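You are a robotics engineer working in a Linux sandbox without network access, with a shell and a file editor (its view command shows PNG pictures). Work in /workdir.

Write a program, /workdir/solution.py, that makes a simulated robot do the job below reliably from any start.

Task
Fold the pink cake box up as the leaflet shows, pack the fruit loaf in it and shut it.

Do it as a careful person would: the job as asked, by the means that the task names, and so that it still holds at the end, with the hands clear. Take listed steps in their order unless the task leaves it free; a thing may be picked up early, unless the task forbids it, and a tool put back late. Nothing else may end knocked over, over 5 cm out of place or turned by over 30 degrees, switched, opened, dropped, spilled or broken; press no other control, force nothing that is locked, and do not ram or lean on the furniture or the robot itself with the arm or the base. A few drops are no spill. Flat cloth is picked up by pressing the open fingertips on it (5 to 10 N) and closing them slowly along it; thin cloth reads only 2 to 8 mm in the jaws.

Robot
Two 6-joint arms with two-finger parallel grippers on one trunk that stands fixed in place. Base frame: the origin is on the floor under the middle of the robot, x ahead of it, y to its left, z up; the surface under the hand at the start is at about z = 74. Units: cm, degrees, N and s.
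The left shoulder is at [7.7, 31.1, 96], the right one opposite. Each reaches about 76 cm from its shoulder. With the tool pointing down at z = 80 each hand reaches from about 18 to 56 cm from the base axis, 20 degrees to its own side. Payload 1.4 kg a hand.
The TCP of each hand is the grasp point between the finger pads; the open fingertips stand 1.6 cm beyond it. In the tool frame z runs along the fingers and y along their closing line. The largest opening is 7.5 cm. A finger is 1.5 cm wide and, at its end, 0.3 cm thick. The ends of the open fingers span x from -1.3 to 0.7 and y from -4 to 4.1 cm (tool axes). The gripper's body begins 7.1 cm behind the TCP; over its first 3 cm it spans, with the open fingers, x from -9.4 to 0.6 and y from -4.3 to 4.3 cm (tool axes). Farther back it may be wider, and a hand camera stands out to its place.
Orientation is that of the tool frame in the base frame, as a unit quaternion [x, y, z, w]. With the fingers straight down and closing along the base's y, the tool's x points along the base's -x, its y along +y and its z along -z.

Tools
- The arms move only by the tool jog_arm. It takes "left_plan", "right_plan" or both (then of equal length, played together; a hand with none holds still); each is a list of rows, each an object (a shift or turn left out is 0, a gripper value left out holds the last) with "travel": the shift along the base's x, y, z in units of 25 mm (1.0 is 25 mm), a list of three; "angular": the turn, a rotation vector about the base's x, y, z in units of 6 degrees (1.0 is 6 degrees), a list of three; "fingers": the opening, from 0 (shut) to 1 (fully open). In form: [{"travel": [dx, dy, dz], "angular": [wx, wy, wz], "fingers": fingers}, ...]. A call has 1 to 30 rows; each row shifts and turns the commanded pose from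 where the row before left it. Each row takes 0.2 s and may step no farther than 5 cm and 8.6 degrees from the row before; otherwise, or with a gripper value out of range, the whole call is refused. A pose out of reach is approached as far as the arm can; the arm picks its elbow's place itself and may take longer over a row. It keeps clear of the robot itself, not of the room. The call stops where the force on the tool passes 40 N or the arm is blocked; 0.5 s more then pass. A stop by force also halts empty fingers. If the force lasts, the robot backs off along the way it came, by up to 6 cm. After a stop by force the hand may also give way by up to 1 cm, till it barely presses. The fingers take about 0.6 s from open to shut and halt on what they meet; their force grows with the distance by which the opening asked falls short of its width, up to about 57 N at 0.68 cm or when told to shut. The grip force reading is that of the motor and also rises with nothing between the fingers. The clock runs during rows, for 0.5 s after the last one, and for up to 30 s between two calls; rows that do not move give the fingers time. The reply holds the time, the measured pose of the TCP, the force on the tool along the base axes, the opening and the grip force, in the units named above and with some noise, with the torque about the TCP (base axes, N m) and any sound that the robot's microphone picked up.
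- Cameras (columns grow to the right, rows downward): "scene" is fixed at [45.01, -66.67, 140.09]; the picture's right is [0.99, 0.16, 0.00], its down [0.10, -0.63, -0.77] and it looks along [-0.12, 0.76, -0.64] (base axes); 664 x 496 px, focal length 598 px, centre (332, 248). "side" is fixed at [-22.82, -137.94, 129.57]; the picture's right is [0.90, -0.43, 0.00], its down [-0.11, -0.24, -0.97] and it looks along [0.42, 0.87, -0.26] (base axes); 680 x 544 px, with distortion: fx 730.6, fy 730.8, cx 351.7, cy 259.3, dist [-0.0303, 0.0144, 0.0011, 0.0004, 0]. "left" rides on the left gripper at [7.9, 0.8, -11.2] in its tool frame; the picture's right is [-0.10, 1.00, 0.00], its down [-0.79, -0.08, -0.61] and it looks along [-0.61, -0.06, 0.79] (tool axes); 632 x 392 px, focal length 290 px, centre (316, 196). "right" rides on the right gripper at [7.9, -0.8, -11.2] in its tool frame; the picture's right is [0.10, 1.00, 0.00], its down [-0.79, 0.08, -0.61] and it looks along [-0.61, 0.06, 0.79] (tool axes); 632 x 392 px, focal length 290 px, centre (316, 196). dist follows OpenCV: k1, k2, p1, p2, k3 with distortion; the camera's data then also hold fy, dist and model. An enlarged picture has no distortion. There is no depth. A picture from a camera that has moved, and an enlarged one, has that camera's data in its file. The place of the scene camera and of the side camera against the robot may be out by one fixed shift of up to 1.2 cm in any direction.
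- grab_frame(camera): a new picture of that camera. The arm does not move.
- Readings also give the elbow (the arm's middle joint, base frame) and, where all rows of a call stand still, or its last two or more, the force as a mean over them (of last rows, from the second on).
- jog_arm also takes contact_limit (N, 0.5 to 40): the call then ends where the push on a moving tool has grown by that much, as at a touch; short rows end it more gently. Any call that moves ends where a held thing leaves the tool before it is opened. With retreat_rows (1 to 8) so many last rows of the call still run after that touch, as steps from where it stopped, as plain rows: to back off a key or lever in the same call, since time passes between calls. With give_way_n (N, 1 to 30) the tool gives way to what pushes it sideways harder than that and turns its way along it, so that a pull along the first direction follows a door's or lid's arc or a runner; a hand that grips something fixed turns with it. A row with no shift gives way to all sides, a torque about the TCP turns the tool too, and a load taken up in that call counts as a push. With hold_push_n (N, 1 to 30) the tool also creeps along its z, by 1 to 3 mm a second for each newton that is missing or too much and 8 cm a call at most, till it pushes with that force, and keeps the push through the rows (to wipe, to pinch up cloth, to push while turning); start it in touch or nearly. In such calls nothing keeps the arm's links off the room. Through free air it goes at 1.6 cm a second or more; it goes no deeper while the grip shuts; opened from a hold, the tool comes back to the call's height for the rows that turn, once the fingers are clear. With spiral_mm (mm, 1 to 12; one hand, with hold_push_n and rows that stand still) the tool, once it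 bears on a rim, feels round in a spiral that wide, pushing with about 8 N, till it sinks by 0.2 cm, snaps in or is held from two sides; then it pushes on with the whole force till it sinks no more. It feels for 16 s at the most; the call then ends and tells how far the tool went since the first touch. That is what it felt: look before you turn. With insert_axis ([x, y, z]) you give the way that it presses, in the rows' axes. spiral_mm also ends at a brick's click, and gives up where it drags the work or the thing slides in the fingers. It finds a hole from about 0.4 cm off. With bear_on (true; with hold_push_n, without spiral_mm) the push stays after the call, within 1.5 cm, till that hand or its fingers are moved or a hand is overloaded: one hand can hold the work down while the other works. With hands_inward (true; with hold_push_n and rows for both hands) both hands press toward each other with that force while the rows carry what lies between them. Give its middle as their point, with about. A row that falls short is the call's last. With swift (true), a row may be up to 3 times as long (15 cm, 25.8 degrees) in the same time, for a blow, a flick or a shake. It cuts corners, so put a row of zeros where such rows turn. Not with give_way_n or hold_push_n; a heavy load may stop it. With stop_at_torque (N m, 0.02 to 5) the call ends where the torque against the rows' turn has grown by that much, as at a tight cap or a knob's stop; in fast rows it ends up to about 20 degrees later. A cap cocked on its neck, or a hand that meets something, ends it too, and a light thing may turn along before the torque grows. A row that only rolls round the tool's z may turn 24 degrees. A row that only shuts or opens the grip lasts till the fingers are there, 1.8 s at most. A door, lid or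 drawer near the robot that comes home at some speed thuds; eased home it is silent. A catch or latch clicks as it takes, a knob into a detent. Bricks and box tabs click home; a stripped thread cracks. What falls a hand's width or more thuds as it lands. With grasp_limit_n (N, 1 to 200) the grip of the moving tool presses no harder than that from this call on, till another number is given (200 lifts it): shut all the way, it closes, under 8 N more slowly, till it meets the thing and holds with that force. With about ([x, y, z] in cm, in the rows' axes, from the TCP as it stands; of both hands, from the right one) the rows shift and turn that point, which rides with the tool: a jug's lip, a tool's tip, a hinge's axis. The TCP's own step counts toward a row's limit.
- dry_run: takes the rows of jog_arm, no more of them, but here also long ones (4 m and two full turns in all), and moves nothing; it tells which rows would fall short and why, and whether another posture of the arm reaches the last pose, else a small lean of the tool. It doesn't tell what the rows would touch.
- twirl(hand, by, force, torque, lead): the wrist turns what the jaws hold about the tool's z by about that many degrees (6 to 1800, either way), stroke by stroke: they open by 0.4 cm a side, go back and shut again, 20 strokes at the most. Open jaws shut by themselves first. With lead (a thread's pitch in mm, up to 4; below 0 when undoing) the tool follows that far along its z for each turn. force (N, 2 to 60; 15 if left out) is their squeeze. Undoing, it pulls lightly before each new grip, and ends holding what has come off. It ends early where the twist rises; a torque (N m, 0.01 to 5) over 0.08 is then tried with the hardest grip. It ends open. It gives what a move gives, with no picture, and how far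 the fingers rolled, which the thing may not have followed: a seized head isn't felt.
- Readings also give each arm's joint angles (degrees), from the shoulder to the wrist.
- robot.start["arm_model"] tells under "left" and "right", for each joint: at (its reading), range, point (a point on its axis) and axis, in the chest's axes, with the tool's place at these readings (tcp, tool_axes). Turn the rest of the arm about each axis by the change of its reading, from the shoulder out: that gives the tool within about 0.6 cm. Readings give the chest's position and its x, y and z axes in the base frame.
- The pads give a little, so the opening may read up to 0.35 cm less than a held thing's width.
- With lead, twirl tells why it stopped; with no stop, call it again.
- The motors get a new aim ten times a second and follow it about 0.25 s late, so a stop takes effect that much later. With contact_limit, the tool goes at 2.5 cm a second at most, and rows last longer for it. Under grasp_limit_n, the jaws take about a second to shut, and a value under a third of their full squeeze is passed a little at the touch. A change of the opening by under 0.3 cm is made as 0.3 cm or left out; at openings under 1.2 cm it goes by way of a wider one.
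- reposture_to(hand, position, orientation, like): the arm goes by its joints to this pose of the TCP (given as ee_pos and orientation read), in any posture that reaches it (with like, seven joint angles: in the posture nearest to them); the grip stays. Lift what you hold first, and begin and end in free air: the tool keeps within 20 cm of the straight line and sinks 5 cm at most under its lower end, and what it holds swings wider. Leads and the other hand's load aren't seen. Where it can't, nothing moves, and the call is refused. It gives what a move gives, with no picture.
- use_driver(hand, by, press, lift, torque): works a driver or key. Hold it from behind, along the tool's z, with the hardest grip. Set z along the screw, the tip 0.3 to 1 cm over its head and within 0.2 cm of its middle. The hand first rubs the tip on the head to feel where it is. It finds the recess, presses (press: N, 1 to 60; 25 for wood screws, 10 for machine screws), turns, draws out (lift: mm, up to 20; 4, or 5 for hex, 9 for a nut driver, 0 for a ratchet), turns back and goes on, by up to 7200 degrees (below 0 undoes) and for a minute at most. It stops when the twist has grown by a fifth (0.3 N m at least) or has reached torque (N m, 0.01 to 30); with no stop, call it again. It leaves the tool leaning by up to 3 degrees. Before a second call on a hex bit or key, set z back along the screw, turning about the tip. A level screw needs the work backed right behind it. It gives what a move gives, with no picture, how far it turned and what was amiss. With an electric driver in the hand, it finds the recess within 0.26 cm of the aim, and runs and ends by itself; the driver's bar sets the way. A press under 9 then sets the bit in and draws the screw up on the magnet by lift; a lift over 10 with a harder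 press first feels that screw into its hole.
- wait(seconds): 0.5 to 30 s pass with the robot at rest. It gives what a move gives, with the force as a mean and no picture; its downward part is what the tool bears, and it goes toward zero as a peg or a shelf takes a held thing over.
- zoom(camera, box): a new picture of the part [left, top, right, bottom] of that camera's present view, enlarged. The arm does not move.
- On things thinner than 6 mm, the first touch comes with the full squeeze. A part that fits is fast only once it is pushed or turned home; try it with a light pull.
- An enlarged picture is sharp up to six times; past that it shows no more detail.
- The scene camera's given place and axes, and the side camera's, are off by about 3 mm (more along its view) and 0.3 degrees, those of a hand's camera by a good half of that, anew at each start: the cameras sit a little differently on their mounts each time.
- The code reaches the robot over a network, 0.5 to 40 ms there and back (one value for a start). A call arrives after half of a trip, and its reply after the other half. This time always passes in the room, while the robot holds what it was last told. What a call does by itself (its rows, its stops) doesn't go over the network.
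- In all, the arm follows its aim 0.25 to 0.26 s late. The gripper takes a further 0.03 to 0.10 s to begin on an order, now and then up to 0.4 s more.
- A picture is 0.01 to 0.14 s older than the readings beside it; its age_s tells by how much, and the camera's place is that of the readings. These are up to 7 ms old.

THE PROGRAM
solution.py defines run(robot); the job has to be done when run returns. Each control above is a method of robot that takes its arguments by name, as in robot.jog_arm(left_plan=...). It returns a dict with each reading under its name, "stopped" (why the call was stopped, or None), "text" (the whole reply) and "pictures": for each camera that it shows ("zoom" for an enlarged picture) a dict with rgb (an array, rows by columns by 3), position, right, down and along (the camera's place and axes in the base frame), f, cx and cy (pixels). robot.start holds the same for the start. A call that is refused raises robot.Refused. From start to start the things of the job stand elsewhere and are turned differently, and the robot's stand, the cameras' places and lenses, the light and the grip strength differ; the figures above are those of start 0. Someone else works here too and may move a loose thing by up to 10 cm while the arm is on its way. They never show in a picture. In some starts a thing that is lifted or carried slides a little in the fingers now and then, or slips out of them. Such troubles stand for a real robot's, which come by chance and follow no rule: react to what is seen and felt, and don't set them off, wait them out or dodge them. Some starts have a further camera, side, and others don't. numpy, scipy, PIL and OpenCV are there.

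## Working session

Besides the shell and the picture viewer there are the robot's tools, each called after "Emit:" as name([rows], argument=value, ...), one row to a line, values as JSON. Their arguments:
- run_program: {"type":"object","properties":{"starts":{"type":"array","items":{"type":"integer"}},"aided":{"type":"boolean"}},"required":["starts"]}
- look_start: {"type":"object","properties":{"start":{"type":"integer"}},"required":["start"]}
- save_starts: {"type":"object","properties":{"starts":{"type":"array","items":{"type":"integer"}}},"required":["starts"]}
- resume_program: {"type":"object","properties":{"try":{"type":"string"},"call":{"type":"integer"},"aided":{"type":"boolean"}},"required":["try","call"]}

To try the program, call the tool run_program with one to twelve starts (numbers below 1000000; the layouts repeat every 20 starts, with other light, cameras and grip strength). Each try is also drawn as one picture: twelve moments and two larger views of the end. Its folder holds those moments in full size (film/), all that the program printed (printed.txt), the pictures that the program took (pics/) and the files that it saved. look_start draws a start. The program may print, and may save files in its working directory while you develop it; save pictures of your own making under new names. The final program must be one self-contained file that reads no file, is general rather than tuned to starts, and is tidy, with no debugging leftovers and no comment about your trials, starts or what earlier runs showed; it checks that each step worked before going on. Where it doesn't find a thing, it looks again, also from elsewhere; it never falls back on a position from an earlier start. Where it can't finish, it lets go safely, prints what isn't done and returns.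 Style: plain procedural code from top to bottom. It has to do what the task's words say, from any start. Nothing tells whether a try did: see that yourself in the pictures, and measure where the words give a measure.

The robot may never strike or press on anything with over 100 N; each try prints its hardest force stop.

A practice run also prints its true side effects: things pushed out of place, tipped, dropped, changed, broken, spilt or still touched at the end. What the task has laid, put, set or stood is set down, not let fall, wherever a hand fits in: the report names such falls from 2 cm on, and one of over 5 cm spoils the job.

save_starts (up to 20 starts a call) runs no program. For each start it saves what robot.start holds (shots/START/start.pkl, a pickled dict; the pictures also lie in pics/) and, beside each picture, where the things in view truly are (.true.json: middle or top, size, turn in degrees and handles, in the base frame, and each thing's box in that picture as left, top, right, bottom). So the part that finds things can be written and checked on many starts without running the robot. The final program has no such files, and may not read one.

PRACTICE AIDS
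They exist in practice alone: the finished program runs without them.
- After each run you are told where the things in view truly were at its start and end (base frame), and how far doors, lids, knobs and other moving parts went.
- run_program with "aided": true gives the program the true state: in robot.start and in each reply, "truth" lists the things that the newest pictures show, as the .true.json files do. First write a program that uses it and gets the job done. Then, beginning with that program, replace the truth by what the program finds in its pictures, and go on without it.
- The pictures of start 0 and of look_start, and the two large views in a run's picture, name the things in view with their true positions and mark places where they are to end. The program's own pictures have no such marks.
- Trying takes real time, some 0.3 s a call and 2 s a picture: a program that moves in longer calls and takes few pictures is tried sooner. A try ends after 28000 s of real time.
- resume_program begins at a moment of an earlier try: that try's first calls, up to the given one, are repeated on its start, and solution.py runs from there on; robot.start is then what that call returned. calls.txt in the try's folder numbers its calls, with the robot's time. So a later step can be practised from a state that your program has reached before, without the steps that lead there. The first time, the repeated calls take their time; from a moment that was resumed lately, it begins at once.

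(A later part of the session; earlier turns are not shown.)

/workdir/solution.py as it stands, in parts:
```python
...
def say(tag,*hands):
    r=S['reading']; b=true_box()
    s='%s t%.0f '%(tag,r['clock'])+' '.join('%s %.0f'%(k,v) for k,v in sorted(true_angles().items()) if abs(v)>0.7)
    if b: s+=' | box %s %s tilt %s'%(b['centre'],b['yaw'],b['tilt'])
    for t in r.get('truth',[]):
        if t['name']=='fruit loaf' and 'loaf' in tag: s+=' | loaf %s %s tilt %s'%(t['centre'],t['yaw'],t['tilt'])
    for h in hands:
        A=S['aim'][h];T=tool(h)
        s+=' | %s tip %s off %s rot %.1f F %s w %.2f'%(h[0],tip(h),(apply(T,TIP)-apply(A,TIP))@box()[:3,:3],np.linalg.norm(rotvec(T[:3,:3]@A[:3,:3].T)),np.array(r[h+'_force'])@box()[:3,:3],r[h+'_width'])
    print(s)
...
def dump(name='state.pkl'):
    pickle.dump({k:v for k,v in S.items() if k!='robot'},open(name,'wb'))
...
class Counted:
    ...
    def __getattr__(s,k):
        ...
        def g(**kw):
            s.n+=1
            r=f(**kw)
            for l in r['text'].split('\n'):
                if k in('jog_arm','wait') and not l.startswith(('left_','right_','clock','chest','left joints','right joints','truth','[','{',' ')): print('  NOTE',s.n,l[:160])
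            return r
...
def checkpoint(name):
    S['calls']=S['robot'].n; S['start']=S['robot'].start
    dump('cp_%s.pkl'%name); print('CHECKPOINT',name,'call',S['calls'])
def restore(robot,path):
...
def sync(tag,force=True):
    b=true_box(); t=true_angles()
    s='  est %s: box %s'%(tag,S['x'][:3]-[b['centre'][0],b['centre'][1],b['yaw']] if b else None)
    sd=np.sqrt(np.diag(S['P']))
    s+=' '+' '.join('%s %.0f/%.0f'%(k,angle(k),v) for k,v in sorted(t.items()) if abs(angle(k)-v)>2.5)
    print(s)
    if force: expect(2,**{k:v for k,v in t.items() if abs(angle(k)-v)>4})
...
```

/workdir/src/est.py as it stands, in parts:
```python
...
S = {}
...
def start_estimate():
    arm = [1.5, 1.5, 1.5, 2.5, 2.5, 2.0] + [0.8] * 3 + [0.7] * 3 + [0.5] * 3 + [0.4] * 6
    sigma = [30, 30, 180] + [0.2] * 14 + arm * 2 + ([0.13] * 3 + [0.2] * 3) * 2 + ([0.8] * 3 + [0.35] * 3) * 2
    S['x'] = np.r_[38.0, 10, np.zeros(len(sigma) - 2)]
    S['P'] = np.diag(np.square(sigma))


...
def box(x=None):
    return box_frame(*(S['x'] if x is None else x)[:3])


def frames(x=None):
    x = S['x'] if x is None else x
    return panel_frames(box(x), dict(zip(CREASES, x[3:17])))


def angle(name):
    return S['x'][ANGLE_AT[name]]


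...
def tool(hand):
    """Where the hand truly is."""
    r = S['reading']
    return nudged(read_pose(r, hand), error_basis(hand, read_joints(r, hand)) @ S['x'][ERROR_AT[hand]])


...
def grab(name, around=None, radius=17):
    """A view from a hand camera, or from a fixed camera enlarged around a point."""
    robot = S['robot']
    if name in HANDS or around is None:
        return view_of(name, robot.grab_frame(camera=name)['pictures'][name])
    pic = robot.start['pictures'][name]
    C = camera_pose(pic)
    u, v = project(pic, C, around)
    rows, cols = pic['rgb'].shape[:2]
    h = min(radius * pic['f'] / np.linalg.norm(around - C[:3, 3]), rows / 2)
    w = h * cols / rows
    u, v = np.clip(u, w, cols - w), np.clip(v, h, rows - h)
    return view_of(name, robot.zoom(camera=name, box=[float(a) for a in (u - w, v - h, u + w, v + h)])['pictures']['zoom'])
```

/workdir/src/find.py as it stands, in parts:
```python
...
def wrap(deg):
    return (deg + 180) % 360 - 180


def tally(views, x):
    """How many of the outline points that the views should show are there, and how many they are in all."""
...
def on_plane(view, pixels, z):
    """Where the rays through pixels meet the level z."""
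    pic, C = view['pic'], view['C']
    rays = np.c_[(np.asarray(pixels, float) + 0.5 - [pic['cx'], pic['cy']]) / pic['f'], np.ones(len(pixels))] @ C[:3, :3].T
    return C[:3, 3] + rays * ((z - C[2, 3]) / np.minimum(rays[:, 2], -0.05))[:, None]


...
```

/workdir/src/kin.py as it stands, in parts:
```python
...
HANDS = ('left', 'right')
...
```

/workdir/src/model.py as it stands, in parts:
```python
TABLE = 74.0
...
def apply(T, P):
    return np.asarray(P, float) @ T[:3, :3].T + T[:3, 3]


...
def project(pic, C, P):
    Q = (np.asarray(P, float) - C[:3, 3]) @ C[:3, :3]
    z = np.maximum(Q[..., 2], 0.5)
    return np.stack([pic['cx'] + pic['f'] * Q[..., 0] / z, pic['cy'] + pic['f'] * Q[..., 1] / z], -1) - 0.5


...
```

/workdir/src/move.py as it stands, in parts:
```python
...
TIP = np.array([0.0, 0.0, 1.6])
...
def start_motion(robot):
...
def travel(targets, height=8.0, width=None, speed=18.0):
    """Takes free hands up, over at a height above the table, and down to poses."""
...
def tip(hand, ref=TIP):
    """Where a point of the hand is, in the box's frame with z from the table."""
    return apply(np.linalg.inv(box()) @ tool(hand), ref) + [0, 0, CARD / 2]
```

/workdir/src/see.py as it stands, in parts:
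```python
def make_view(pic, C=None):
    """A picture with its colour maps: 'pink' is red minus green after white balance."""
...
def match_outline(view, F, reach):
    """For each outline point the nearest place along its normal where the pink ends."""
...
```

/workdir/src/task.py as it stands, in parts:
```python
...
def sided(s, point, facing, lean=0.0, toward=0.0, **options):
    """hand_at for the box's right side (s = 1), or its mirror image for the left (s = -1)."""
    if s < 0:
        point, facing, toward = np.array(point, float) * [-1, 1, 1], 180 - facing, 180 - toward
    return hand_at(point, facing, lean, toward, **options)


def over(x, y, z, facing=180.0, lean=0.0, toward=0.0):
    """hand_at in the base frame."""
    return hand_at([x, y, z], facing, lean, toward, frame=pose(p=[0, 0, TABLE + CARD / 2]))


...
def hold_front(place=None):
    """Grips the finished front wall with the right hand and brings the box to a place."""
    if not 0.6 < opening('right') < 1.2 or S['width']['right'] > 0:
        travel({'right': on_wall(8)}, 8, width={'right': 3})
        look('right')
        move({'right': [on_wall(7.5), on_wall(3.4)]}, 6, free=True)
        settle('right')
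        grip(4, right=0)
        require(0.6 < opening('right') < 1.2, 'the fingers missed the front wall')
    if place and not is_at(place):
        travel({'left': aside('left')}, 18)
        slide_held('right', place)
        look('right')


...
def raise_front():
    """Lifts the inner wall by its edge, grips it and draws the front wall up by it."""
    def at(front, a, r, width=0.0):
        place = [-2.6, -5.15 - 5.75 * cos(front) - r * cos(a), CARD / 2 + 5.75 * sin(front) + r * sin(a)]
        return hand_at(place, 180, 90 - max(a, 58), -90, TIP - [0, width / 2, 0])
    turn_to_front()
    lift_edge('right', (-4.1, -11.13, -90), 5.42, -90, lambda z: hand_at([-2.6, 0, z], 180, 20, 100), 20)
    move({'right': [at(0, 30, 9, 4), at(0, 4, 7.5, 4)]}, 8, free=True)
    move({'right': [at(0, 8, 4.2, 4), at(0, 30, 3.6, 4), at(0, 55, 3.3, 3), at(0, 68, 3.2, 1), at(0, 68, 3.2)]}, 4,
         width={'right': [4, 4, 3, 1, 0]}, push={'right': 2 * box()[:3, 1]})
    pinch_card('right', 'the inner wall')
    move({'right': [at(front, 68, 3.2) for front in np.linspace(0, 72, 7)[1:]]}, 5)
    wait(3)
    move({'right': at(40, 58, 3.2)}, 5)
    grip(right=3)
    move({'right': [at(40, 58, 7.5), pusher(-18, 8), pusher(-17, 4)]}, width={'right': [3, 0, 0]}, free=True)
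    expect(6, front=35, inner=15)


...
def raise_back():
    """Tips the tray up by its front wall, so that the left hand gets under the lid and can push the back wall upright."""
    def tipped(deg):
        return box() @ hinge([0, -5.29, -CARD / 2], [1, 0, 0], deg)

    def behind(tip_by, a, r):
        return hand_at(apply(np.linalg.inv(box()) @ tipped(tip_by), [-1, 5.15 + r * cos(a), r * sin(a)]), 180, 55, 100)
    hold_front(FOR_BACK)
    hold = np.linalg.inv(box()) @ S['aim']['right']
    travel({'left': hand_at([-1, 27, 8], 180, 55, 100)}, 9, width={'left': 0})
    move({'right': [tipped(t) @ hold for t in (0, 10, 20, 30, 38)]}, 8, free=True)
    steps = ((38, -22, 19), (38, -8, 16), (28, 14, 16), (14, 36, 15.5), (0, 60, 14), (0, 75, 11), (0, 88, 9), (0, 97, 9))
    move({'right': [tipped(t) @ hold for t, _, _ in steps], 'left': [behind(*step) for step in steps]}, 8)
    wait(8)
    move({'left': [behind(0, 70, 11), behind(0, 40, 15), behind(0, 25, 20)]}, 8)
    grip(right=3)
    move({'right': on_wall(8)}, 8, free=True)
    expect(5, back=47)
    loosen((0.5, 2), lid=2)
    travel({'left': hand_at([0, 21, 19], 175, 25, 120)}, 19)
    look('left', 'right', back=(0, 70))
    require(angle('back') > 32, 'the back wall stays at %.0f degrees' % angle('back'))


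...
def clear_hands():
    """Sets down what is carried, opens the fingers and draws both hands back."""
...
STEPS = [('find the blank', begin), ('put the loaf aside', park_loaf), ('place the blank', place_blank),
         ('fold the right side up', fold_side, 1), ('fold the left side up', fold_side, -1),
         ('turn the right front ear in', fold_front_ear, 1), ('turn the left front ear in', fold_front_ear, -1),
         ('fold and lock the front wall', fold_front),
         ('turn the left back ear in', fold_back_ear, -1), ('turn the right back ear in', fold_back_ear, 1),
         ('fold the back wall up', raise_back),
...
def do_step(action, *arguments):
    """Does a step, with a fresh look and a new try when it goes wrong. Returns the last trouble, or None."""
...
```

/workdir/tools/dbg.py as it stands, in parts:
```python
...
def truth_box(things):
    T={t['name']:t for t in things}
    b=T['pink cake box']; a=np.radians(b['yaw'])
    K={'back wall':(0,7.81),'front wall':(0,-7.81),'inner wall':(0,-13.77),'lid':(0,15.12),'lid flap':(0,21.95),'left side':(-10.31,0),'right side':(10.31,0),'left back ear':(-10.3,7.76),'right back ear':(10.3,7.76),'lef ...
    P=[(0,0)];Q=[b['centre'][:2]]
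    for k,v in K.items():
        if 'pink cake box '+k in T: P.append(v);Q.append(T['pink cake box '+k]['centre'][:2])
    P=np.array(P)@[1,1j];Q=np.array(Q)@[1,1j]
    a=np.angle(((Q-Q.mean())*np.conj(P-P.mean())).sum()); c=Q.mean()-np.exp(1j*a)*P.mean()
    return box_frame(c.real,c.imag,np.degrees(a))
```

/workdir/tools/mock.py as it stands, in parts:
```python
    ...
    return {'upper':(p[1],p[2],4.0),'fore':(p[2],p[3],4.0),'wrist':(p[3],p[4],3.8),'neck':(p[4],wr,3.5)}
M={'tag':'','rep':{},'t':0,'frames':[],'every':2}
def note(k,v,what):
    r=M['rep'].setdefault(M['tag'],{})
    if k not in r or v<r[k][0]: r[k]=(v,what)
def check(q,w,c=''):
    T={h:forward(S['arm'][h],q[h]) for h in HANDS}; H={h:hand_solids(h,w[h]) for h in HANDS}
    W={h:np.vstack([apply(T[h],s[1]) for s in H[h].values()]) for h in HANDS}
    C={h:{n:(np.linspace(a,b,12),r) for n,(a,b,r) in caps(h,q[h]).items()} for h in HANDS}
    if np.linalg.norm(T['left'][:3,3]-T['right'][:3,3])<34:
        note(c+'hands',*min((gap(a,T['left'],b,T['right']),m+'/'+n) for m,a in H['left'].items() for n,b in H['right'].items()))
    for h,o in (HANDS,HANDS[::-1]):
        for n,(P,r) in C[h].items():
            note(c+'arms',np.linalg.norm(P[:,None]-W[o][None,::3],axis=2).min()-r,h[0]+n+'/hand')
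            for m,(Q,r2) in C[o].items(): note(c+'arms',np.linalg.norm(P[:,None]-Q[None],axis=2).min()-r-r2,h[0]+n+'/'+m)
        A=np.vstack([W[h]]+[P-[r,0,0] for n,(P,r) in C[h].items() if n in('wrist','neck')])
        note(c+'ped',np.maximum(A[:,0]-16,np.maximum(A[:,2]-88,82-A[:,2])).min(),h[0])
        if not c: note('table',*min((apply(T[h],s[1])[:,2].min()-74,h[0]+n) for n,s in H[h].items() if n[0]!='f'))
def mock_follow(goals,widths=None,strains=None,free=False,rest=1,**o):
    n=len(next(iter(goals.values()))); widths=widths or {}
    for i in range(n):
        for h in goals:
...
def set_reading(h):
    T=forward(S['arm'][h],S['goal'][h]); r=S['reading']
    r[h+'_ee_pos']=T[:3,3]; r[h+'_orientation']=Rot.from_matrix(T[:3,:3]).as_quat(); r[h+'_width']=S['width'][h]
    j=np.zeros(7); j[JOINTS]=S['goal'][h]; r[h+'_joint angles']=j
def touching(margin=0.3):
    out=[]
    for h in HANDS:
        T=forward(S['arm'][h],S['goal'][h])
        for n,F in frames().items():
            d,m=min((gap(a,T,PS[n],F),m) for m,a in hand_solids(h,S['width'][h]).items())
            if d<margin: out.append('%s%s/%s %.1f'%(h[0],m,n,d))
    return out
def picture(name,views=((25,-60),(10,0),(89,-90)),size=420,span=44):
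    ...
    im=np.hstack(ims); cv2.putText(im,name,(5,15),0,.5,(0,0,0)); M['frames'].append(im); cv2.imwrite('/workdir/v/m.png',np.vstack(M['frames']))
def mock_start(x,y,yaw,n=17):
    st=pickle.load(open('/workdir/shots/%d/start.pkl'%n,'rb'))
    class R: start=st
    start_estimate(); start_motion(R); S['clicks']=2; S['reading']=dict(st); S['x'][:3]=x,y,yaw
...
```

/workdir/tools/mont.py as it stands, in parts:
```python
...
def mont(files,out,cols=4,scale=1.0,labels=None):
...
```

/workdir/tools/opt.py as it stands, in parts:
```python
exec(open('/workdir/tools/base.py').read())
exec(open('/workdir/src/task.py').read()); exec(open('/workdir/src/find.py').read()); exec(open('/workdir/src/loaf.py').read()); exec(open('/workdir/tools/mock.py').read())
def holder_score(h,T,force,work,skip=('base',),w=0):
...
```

```bash
cd /workdir; cp src/dev.py old/dev_059.py; mv src/exp_close.py old/
cat > src/dev.py <<'EOF'


# ---- dev overlay (never part of the final program)
import pickle, time, sys, os, traceback, contextlib
np.set_printoptions(precision=2, suppress=True, linewidth=200)
NAMES={'front wall':'front','wall top':'top','inner wall':'inner','back wall':'back','lid':'lid','lid flap':'flap','right side':'sideR','left side':'sideL','right lid wing':'wingR','left lid wing':'wingL','right front ear':'fearR','left front ear':'fearL','right back ear':'bearR','left back ear':'bearL'}
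DEV={'n':0,'depth':0,'last':{},'box':None,'loaf':None,'truth':{},'snap':(),'views':[],'stop':99,'resume':None,'retry':True,'keep':True}
def things(): return DEV['truth']
def true_angles(): return {NAMES[n[14:]]:t['now'] for n,t in things().items() if n[14:] in NAMES and 'now' in t}
def true_box():
    t=things().get('pink cake box'); return t and np.array([*t['centre'][:2],t['yaw']])
def true_loaf():
    t=things().get('fruit loaf'); return t and np.array([*t['centre'][:2],t['yaw'],t['centre'][2]-TABLE])
def say(tag,*hands):
    r=S['reading']; a=true_angles()
    s='%s #%d t%.0f '%(tag,S['robot'].n,r['clock'])+' '.join('%s %.0f'%(k,v) for k,v in sorted(a.items()) if abs(v-DEV['last'].get(k,0))>1.5)
    DEV['last'].update({k:v for k,v in a.items() if abs(v-DEV['last'].get(k,0))>1.5})
    for key,now in (('box',true_box()),('loaf',true_loaf())):
        if now is not None and (DEV[key] is None or np.abs((now-DEV[key])*([1,1,0.3,1][:len(now)])).max()>0.25):
            DEV[key]=now; s+=' | %s %s'%(key,now.round(1))
    t=things().get('pink cake box')
    if t and t.get('tilt',0)>3: s+=' tilt %.0f'%t['tilt']
    for h in hands:
        A=S['aim'][h];T=tool(h)
        s+=' | %s tip %s off %s F %s w %.2f'%(h[0],tip(h).round(1),((apply(T,TIP)-apply(A,TIP))@box()[:3,:3]).round(1),(np.array(r[h+'_force'])@box()[:3,:3]).round(0),r[h+'_width'])
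    print(re.sub(r'\[ ','[',re.sub(r' +',' ',s)))
def draw(view,x,scale=1):
    im=cv2.resize(view['pic']['rgb'],None,fx=scale,fy=scale,interpolation=cv2.INTER_CUBIC)
    hid=cv2.resize(view['hidden'].astype(np.uint8),im.shape[1::-1])>0
    im[hid,2]=np.minimum(im[hid,2].astype(int)+50,255)
    R,t,ok=match_outline(view,frames(x),3)
    for r,o in zip(R,ok):
        cv2.circle(im,tuple(np.round(((r[4:6]+0.5)*scale-0.5)*4).astype(int)),5,(0,255,0) if o else (0,80,255),-1,cv2.LINE_AA,2)
    return im
def keep(tag,v,overlay=False):
    DEV['n']+=1
    cv2.imwrite('s%03d_%s.jpg'%(DEV['n'],tag),(draw(v,S['x']) if overlay else v['pic']['rgb'])[:,:,::-1])
def snap(tag,*names,radius=15):
    for n in names: keep(tag+'_'+n,_grab(n,box()[:3,3]+[0,0,3],radius))
def state(): return {k:v for k,v in S.items() if k!='robot'}
class Counted:
    def __init__(s,robot): s._r=robot; s.n=0; s.start=robot.start; s.Refused=robot.Refused; s.take(robot.start)
    def take(s,r): DEV['truth'].update({t['name']:t for t in r.get('truth',[])})
    def __getattr__(s,k):
        f=getattr(s._r,k)
        def g(**kw):
            s.n+=1
            r=f(**kw); s.take(r)
            for l in r['text'].split('\n'):
                if k in('jog_arm','wait') and not l.startswith(('left_','right_','clock','chest','left joints','right joints','truth','[','{',' ')): print('  NOTE',s.n,l[:160])
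            return r
        return g
def where(depth=2):
    f=sys._getframe(depth)
    while f.f_code.co_name in ('attempt','<listcomp>','<genexpr>','<dictcomp>'): f=f.f_back
    return '%s:%d'%(f.f_code.co_name,f.f_lineno)
def traced(f,hands):
    def g(*a,**k):
        DEV['depth']+=1
        try: return f(*a,**k)
        finally:
            DEV['depth']-=1
            if not DEV['depth']: say(' %s %s'%(f.__name__[0],where()),*hands(a,k))
    return g
move=traced(move,lambda a,k:a[0]); travel=traced(travel,lambda a,k:()); grip=traced(grip,lambda a,k:[h for h in k if h in HANDS]); wait=traced(wait,lambda a,k:())
_grab,_look,_locate,_see_loaf,_attempt=grab,look,locate_box,see_loaf,attempt
def grab(*a,**k):
    v=_grab(*a,**k); DEV['views'].append(v); return v
def report(tag,views,before,extra):
    b=true_box(); t=true_angles(); e=S['x'][:3]-b if b is not None else np.zeros(3); e[2]=wrap(e[2])
    print('LOOK %d %s #%d agree %s err %s '%(DEV['n']+1,tag,S['robot'].n,' '.join('%d/%d'%tally([v],S['x']) for v in views),e.round(1))+' '.join('%s %.0f/%.0f'%(k,angle(k),v) for k,v in sorted(t.items()) if abs(angle(k)-v)>3.5),'cpu %.1f'%(time.process_time()-DEV['t0']))
    if DEV['keep']:
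        pickle.dump({'tag':tag,'before':before,'extra':extra,'truth':(b,t),'arm':S['arm'],'views':[{**{k:v[k] for k in ('name','read','basis') if k in v},'pic':{**v['pic'],'rgb':cv2.imencode('.jpg',v['pic']['rgb'],[1,95,cv2.IMWRITE_JPEG_SAMPLING_FACTOR,cv2.IMWRITE_JPEG_SAMPLING_FACTOR_444])[1]}} for v in views]},open('l%03d.pkl'%(DEV['n']+1),'wb'))
    for v in views: keep(tag.split(':')[0]+'_'+v['name'],v,True)
def look(*a,**k):
    DEV['views']=[]; before=S['x'].copy(),S['P'].copy(); DEV['t0']=time.process_time(); tag=where()
    try: return _look(*a,**k)
    finally: report(tag,DEV['views'],before,k)
def locate_box(views):
    before=S['x'].copy(),S['P'].copy(); DEV['t0']=time.process_time()
    ok=_locate(views); report('locate:%s'%ok,views,before,None); return ok
def see_loaf(view,*a):
    s=_see_loaf(view,*a); t=true_loaf()
    print('LOAF',DEV['n']+1,view['name'],s and np.round(s,1),'err',s and t is not None and np.round([s[0]-t[0],s[1]-t[1],(s[2]-t[2]+90)%180-90],1)); keep('loaf_'+view['name'],view)
    return s
def attempt(action,*a,**k):
    trouble=_attempt(action,*a,**k)
    if trouble:
        print('TROUBLE',action.__name__,a if action.__name__ not in('move','grip') else '',trouble,'#%d'%S['robot'].n)
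        if not DEV['retry']: snap('trouble',*[n for n in S['robot'].start['pictures'] if n!='scene']); raise SystemExit
    return trouble
def checkpoint(name):
    pickle.dump((state(),S['robot'].n,S['robot'].start,{k:DEV[k] for k in ('truth','last')}),open('cp_%s.pkl'%name,'wb'))
def restore(robot,path):
    s,robot.n,robot.start,d=pickle.load(open(path,'rb')); S.update(s); DEV.update(d); S['robot']=robot
def main(robot):
    first=0
    if DEV['resume']:
        restore(robot,glob_one(DEV['resume'])); first=int(DEV['resume'][1])
    else:
        start_estimate(); start_motion(robot)
    for k,(what,*step) in enumerate(STEPS):
        if k<first: continue
        if k>=DEV['stop']: checkpoint(k); print('STOP %d #%d'%(k,robot.n)); break
        checkpoint(k); print('STEP %d %s #%d t%.0f'%(k,what,robot.n,S['reading']['clock']))
        trouble=do_step(*step)
        if trouble:
            clear_hands(); print('GAVE UP',what,trouble); break
    else: print('FINISHED')
    print('END',' '.join('%s %.0f'%kv for kv in sorted(true_angles().items())),'box',true_box(),'loaf',true_loaf(),'t%.0f'%S['reading']['clock'])
def glob_one(r):
    import glob
    return glob.glob('/workdir/runs/%03d_*/cp_%s.pkl'%r)[0]
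def run(robot):
    with open('log.txt','w',buffering=1) as f, contextlib.redirect_stdout(f):
        try: main(Counted(robot))
        except SystemExit: pass
        except Exception: print(traceback.format_exc()[-1200:])
EOF
cat > mk.sh <<'EOF'
#!/bin/bash
# mk.sh final | mk.sh 'python lines for the dev build'
cd /workdir; cat src/kin.py src/model.py src/see.py src/est.py src/find.py src/move.py src/task.py > build.py
if [ "$1" != final ]; then cat src/dev.py >> build.py; echo -e "$1" >> build.py; [ -n "$2" ] && cat "$2" >> build.py; fi
python3 -m py_compile build.py && cp build.py solution.py
EOF
cat > tools/base.py <<'EOF'
import sys,pickle,json,glob,time,os
exec(compile(''.join(open('/workdir/src/%s.py'%f).read() for f in ('kin','model','see','est','find','move','task')),'build','exec'))
np.set_printoptions(precision=2, suppress=True, linewidth=200)
sys.path.insert(0,'/workdir/tools');from mont import mont
EOF
rm tools/dbg.py; cat tools/mont.py; python3 - <<'EOF'
import json,glob,pickle
st=pickle.load(open('/workdir/shots/3/start.pkl','rb'))
print(st.keys())
for f in glob.glob('/workdir/shots/3/**/*.true.json',recursive=True)[:1]:
    for t in json.load(open(f)): 
        if 'cake box ' not in t['name']: print(t)
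EOF
```

```text
import sys,glob
from PIL import Image,ImageDraw
def mont(files,out,cols=4,scale=1.0,labels=None):
    ims=[Image.open(f).convert('RGB') if isinstance(f,str) else Image.fromarray(f) for f in files]
    w=int(max(i.width for i in ims)*scale);h=int(max(i.height for i in ims)*scale)
    rows=(len(ims)+cols-1)//cols
    M=Image.new('RGB',(w*cols,h*rows))
    for k,i in enumerate(ims):
        i=i.resize((int(i.width*scale),int(i.height*scale)),Image.LANCZOS)
        d=ImageDraw.Draw(i); t=labels[k] if labels else (files[k][-24:] if isinstance(files[k],str) else str(k))
        d.rectangle([0,0,6*len(t)+4,12],fill=(0,0,0)); d.text((2,0),t,fill=(255,255,0))
        M.paste(i,((k%cols)*w,(k//cols)*h))
    M.save(out)
if __name__=='__main__':
    mont(sys.argv[4:],sys.argv[1],int(sys.argv[2]),float(sys.argv[3]))
dict_keys(['stopped', 'text', 'clock', 'left_ee_pos', 'left_orientation', 'left_force', 'left_torque', 'left_width', 'left_gripper_force', 'left_joint angles', 'left_elbow', 'right_ee_pos', 'right_orientation', 'right_force', 'right_torque', 'right_width', 'right_gripper_force', 'right_joint angles', 'right_elbow', 'chest position', 'chest axes', 'pictures', 'arm_model'])
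  File "<stdin>", line 6, in <module>
TypeError: string indices must be integers, not 'str'
```

```bash
cd /workdir; ls shots/3 shots/3/pics; python3 - <<'EOF'
import json,glob,pickle
for n in range(20):
    T={}
    for f in glob.glob('/workdir/shots/%d/**/*.true.json'%n,recursive=True):
        d=json.load(open(f))
        if n==0 and not T: print(d.keys())
        for t in d['things'] if 'things' in d else d['truth']:
            if 'cake box' not in t['name']: T[t['name']]=t
    if n==0: print(T)
    print(n,'side' in pickle.load(open('/workdir/shots/%d/start.pkl'%n,'rb'))['pictures'],[(k,t.get('centre',t.get('top')),t.get('yaw')) for k,t in T.items() if k!='fruit loaf'])
EOF
```

```text
shots/3:
pics
start.pkl

shots/3/pics:
000_left.json
000_left.png
000_left.true.json
000_right.json
000_right.png
000_right.true.json
000_scene.json
000_scene.png
000_scene.true.json
000_side.json
000_side.png
000_side.true.json
dict_keys(['time_s', 'things'])
{'fruit loaf': {'name': 'fruit loaf', 'centre': [41.9, -23.2, 75.5], 'size': [11.0, 5.1, 3.0], 'yaw': -143.0, 'tilt': 0, 'foot_top_z': [74.0, 77.0]}}
0 True []
1 True []
2 True []
3 True []
4 True []
5 True []
6 True []
7 True []
8 True []
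9 True []
10 True []
11 True []
12 True []
13 True []
14 True []
15 True []
16 True []
17 True []
18 True []
19 True []
```

```bash
cd /workdir; python3 - <<'EOF'
s=open('tools/mock.py').read()
a=s.index("def mock_start")
s=s[:a]+'''def mock_start(n=17,place=None,loaf=None):
    st=pickle.load(open('/workdir/shots/%d/start.pkl'%n,'rb'))
    class Refused(Exception): pass
    class R: start=st
    R.Refused=Refused
    start_estimate(); start_motion(R); S['clicks']=2; S['reading']=dict(st); M['t']=0; M['rep']={}
    T={t['name']:t for f in glob.glob('/workdir/shots/%d/pics/*.true.json'%n) for t in json.load(open(f))['things']}
    b=T['pink cake box']; S['x'][:3]=place or (*b['centre'][:2],b['yaw'])
    M['loaf']=loaf or (*T['fruit loaf']['centre'][:2],T['fruit loaf']['yaw'])
def mock_grip(rest=3,**w):
    for h in HANDS:
        if h in w: S['width'][h]=w[h]; set_reading(h)
LIM={'Chands':3.5,'Carms':5,'Cped':2.5,'hands':3.5,'arms':5,'ped':3,'table':1,'limit':5,'easel':2}
def say(tag,touch=False,always=False):
    r=M['rep'].pop(M['tag'],{})
    bad=' '.join('%s %.1f %s;'%(k,*v) for k,v in r.items() if v[0]<LIM[k])
    if bad or always: print('%-22s t%.0f'%(tag,M['t']),bad,'|' if touch else '',', '.join(touching()) if touch else '')
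    if tag in M.get('draw',()): picture(tag)
follow=mock_follow; grip=mock_grip
def wait(s): M['t']+=s
def settle(*a,**k): pass
def look(*a,**k): return [None]
def find_box(views=()):
    if not views:
        x,y,z=np.clip(S['x'][0], 33, 42), np.clip(S['x'][1], -6, 12), 17
        travel({'left': over(x, y + 12, z), 'right': over(x, y - 12, z)}, z)
def begin(): pass
def grab(*a,**k): return None
def see_loaf(*a): return (*M['loaf'],0)
def require(fact,trouble): pass
def opening(hand):
    w=S['width'][hand]
    return 0.85 if w==0 and np.linalg.norm(tip(hand)-[-2.6,-4.75,3.4])<1.5 else w
_put=put_loaf
def put_loaf(T,w):
    _put(T,w); M['loaf']=(*apply(T,TIP)[:2],180)
def traced(f):
    def g(*a,**k):
        M['depth']=M.get('depth',0)+1
        try: return f(*a,**k)
        finally:
            M['depth']-=1
            if not M['depth']:
                fr=sys._getframe(1); say(' %s:%d'%(fr.f_code.co_name,fr.f_lineno),M.get('touch'),M.get('touch'))
    return g
move=traced(move); travel=traced(travel)
'''
s=s.replace("        if not c: note('table'","""        if not c:
            E=np.vstack([W[h]]+[P+[r,0,0] for n,(P,r) in C[h].items()]); z=E[:,2]-74
            note('easel',min(np.maximum.reduce([(x0+0.7*z-E[:,0])*0.82,y0-E[:,1],z-24]).min() for x0,y0 in EASELS),h[0])
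        if not c: note('table'""").replace("M={'tag'","EASELS=((44,28),(50,15))\nM={'tag'")
open('tools/mock.py','w').write(s)
EOF
cat > tools/m.py <<'EOF'
# m.py start first last [touch]
exec(open('/workdir/tools/base.py').read()); exec(open('/workdir/tools/mock.py').read())
M['draw']=os.environ.get('D','').split(',')
first,last=int(sys.argv[2]),int(sys.argv[3])
for n in eval(sys.argv[1]+','):
    print('START',n); mock_start(n)
    if last<=3: EASELS=((44,28),) if n in(2,3) else ((50,15),)
    for k,(what,f,*a) in enumerate(STEPS[:last]):
        M['touch']=len(sys.argv)>4 and k>=first; M['every']=2 if k>=first else 1000
        if last>3 and k>=first: print('--',k,what,'t%.0f'%M['t'],S['x'][:3])
        try: globals()[f.__name__](*a)
        except Failed as e: print('FAILED',k,what,e); break
EOF
time python3 tools/m.py 17 0 16
```

```text
START 17
-- 0 find the blank t0 [  37.4    1.9 -100. ]
-- 1 put the loaf aside t0 [  37.4    1.9 -100. ]
-- 2 place the blank t12 [  37.4    1.9 -100. ]
-- 3 fold the right side up t28 [ 39.5   0.  -90. ]
 lift_edge:1008        t39 Chands 1.4 rail/f+1; Carms 3.3 lwrist/hand;  
 lift_edge:1015        t42 Chands 1.4 rail/f+1; Carms 2.4 lwrist/hand;  
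-- 4 fold the left side up t70 [ 39.5   0.  -90. ]
 lift_edge:1008        t81 Chands 1.4 f-1/rail; Carms 3.2 rwrist/hand;  
 lift_edge:1015        t84 Chands 1.3 f-1/rail; Carms 2.4 rwrist/hand;  
-- 5 turn the right front ear in t112 [ 39.5   0.  -90. ]
 fold_front_ear:1078   t130 hands 3.1 rail/u+1;  
 fold_front_ear:1080   t141 hands 3.3 rail/u+1;  
 survey:1020           t148 hands 2.7 rail/rail;  
-- 6 turn the left front ear in t148 [ 39.5   0.  -90. ]
 fold_front_ear:1078   t166 hands 3.2 u-1/rail;  
 fold_front_ear:1080   t177 hands 3.3 u+1/rail;  
 survey:1020           t184 hands 2.7 rail/rail;  
-- 7 fold and lock the front wall t184 [ 39.5   0.  -90. ]
 lift_edge:1015        t212 Chands 3.4 rail/f+1; Carms 4.8 lwrist/hand;  
-- 8 turn the left back ear in t265 [38. -3.  0.]
-- 9 turn the right back ear in t294 [42. -4. -3.]
 fold_back_ear:1180    t299 easel -0.9 l;  
 fold_back_ear:1181    t303 easel -1.2 l;  
 fold_back_ear:1183    t314 easel -0.0 l;  
-- 10 fold the back wall up t314 [42. -4. -3.]
 raise_back:1198       t318 easel -1.0 l;  
 raise_back:1199       t320 easel -0.1 l;  
 raise_back:1201       t325 easel 0.3 l;  
 raise_back:1203       t337 easel 0.3 l;  
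 raise_back:1205       t338 easel 0.3 l;  
-- 11 fold the left wing in t341 [42. -4. -3.]
-- 12 fold the right wing in t378 [ 47. -10.  17.]
 fold_wing:1222        t384 easel -0.0 l;  
 fold_wing:1225        t386 easel -0.9 l;  
 fold_wing:1227        t392 easel -0.0 l;  
-- 13 fold the flap in t404 [ 47. -10.  17.]
-- 14 pack the loaf t439 [ 39.  -3. -15.]
-- 15 shut the lid t461 [ 39.  -3. -15.]
 shut_lid:1293         t471 easel 1.9 l;  
real	0m10.983s
user	0m9.711s
sys	0m0.138s
```

```bash
cd /workdir; python3 tools/mont.py v/a.png 3 0.75 shots/{2,3,12,8,14,19}/pics/000_scene.png
```

```text
(no output)
```

View /workdir/v/a.png

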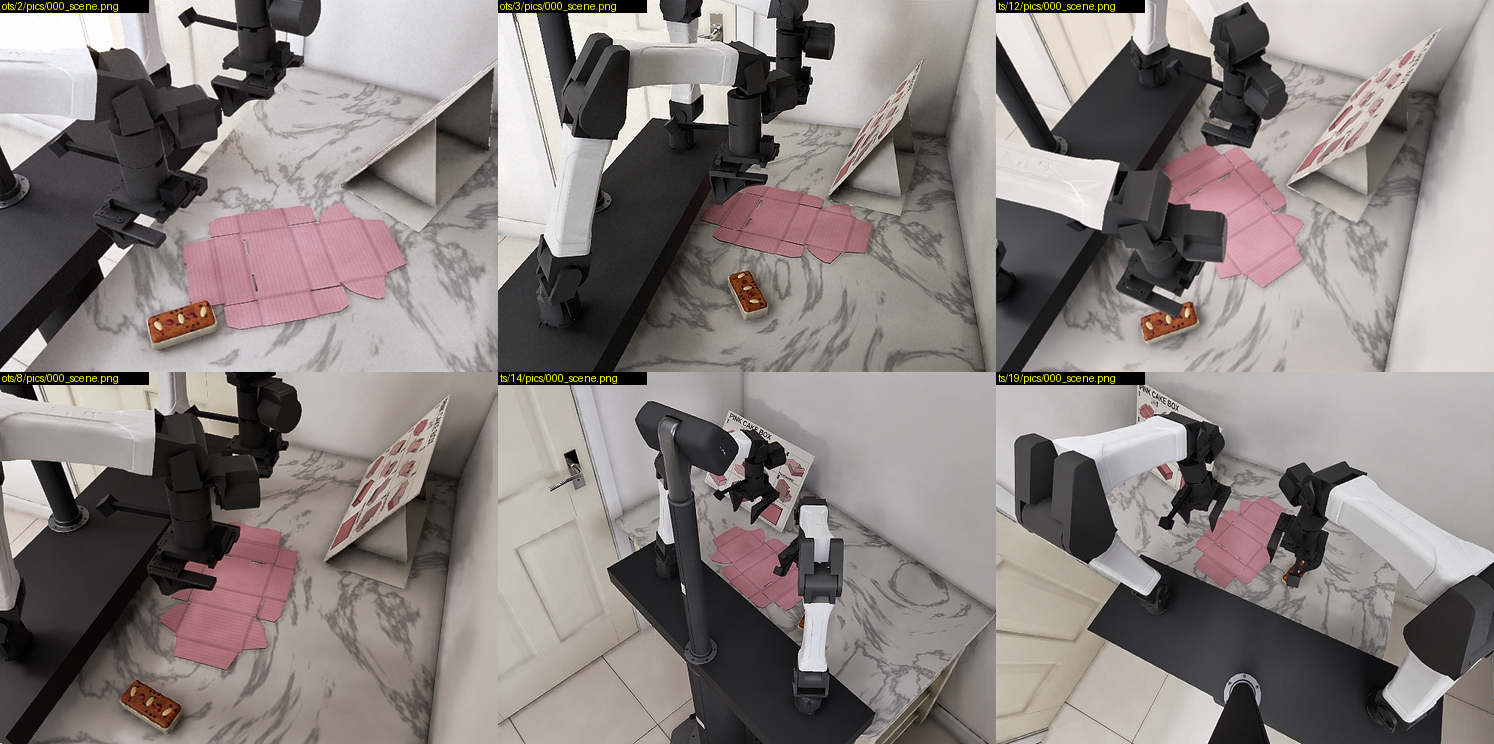

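```bash
cd /workdir; cat > /tmp/e.py <<'EOF'
exec(open('/workdir/tools/base.py').read())
pts={12:[(1288-996,191),(1335-996,120),(1383-996,152),(1441-996,28)],3:[(829-498,197),(852-498,140),(885-498,152),(923-498,60)],8:[(325,558-372),(352,490-372),(408,505-372),(450,395-372)],2:[(343,187)]}
ims=[]
for n,P in pts.items():
    st=pickle.load(open('shots/%d/start.pkl'%n,'rb')); v=make_view(st['pictures']['scene'])
    print(n,on_plane(v,np.array(P[:2])/0.75,74)[:,:2])
    for cam in ('scene','left'):
        v=make_view(st['pictures'][cam])
        G=np.stack(np.meshgrid(np.arange(80,20,-.15),np.arange(65,-5,-.15),[74.],indexing='ij'),-1)[:,:,0]
        u=project(v['pic'],v['C'],G).astype(np.float32); im=cv2.remap(v['pic']['rgb'],u[...,0],u[...,1],cv2.INTER_LINEAR)
        for x in range(30,80,10): cv2.line(im,(0,int((80-x)/.15)),(999,int((80-x)/.15)),(0,0,255)); cv2.putText(im,str(x),(0,int((80-x)/.15)),0,.4,(255,255,0))
        for y in range(0,65,10): cv2.line(im,(int((65-y)/.15),0),(int((65-y)/.15),999),(0,0,255)); cv2.putText(im,str(y),(int((65-y)/.15),390),0,.4,(255,255,0))
        ims.append(im)
mont(ims,'v/a.png',4,0.8)
EOF
python3 /tmp/e.py
```

```text
12 [[46.92 18.1 ]
 [51.63 45.67]]
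3 [[46.52 31.27]
 [50.62 64.62]]
8 [[48.98 20.72]
 [49.32 48.77]]
2 [[47.46 42.01]]
```

View /workdir/v/a.png

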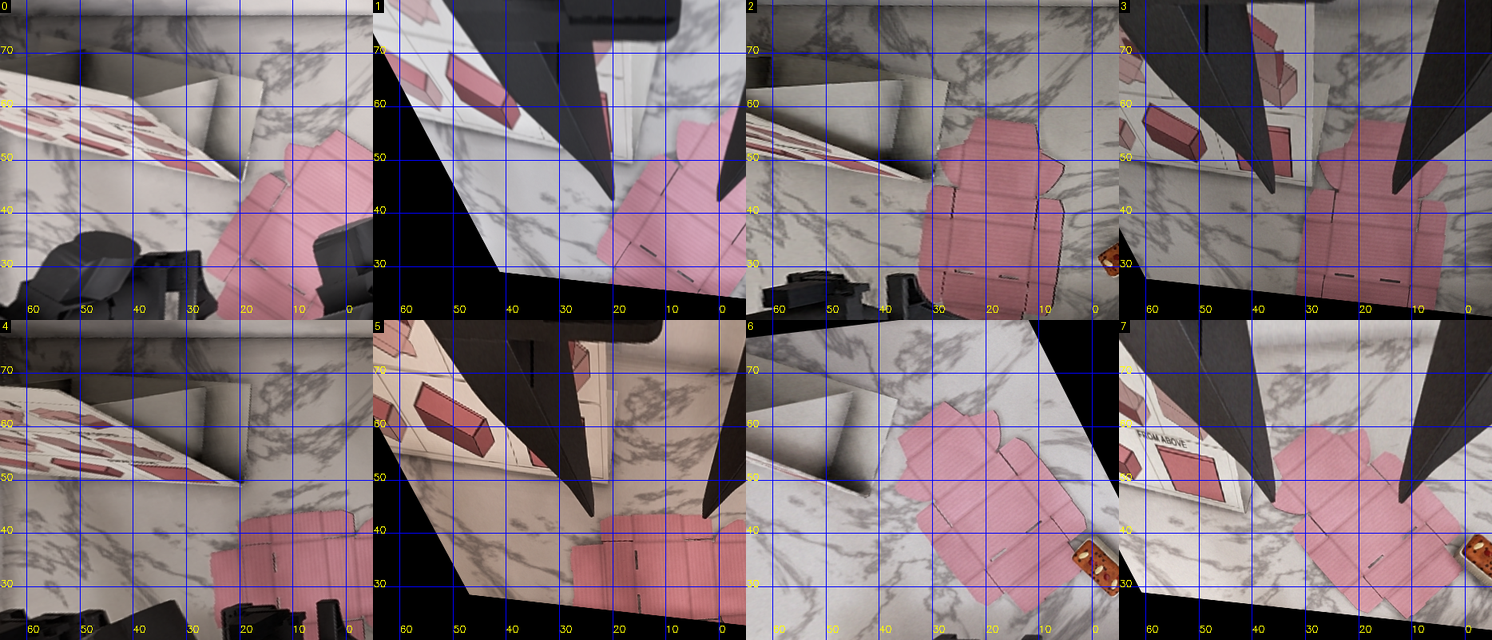

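```bash
cd /workdir
sed -i 's/^EASELS=.*/EASELS=((46,17),)/' tools/mock.py
sed -i '/if last<=3: EASELS/d' tools/m.py
grep -n "def lift_edge" -A32 old/src_059/task.py | head -90; grep -n "def fold_side" -A28 old/src_059/task.py; grep -n "def survey" -A6 old/src_059/task.py
```

```text
44:def lift_edge(hand, E, length, facing, width=4.0, force=17.0, lean=12.0):
45-    """Breaks a flat panel's crease: a pad bears on its cut edge and carries it up, while the other hand holds the card down.
46-    The frame E lies on the crease, its x along the panel. The hand starts over the table beyond the edge."""
47-    out, holder = E[:3, 0], other(hand)
48-    ref = pad(hand_at([0, 0, 0], facing, frame=E), width, out)
49-    held = S['push'][holder]
50-
51-    def at(x, z):
52-        return hand_at([x, 0, z], facing, lean, 0, ref, E)
53-    move({hand: [at(length + 0.65, 0)] * 2}, 3, push={hand: [0 * DOWN, 4 * DOWN]}, ref=ref)
54-    say('down', hand)
55-    move({hand: at(length, 0), holder: S['aim'][holder]}, 1, push={hand: 3 * DOWN - force * out, holder: held + force / 2.2 * out}, ref=ref)
56-    say('in', hand, holder)
57-    path, forces = [], []
58-    for a in np.linspace(0, 66, 12)[1:]:
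59-        along, normal = cos(a) * out - sin(a) * DOWN, -sin(a) * out - cos(a) * DOWN
60-        path.append(at(length * cos(a) + 0.1 * sin(a), CARD / 2 + length * sin(a) - 0.1 * cos(a)))
61-        forces.append(-np.interp(a, [24, 66], [force, 9]) * along + 3 * min(1, a / 14) * normal)
62-    move({hand: path}, 3, push={hand: forces}, ref=ref)
63-    say('up', hand)
64-    move({hand: at(length, length), holder: S['aim'][holder]}, push={holder: held}, ref=ref)
65-    say('off', hand)
66-
67-
68-def edge_start(E, length, facing, width=4.0, lean=12.0, z=2.0):
69-    return hand_at([length + 0.65, 0, z], facing, lean, 0, pad(hand_at([0, 0, 0], facing, frame=E), width, E[:3, 0]), E)
70-
71-
72-def crease_frame(x, y, azimuth):
73-    return box() @ pose(turn([0, 0, 1], azimuth), [x, y, 0])
74-
75-
76-def wrap(deg):
136:def fold_side(s):
137-    name, hand = ('sideR', 'right') if s > 0 else ('sideL', 'left')
138-    holder = other(hand)
139-    spot = lambda z: sided(s, [-4, -1, z], -90, 12, 180)
140-    crease = lambda: crease_frame(7.65 * s, -2, 90 - 90 * s)
141-    travel({holder: spot(7), hand: edge_start(crease(), 5.3, -90 * s, z=7)}, 8, width={holder: 0, hand: 4})
142-    look('left', 'right'); sync('hover')
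143-    move({holder: spot(2), hand: edge_start(crease(), 5.3, -90 * s)}, 8, free=True)
144-    press(holder, spot(0.25))
145-    lift_edge(hand, crease(), 5.3, -90 * s)
146-    at = lambda x, z: sided(s, [x, -2.5, z], -90, 40, 0)
147-    move({hand: [edge_start(crease(), 6.5, -90 * s, z=4.7), at(15, 4), at(14.5, 0.8)]}, width={hand: [4, 0, 0]}, free=True)
148-    move({hand: at(11.5, 0.8)}, 5)
149-    arc = [at(7.65 + 4 * cos(a), CARD / 2 + 4 * sin(a)) for a in np.linspace(20, 158, 11)]
150-    move({hand: arc}, 7)
151-    expect(6, **{name: 140}); say('over', hand)
152-    wait(20)
153-    move({hand: arc[:4:-1] + [at(10.5, 6.5)]}, 8)
154-    expect(8, **{name: 84})
155-    let_go(holder, 6)
156-    say(name)
157-    survey(name)
158-
159-
160-def fold_ear(s, t):
161-    """Takes an ear by its top and turns it in, past square, as it springs back."""
162-    name, hand = ('f' if t < 0 else 'b') + ('earR' if s > 0 else 'earL'), 'right' if s > 0 else 'left'
163-    holder = other(hand)
164-
128:def survey(tag, y=-4.0):
129-    travel({'right': sided(1, [12, y, 14], -85), 'left': sided(-1, [12, y, 14], -85)})
130-    views = look('left', 'right', reaches=(25, 15, 8, 5, 3, 3))
131-    sync(tag)
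132-    if tag == 'front':
133-        for v in views: keep(tag, v, True)
134-
```

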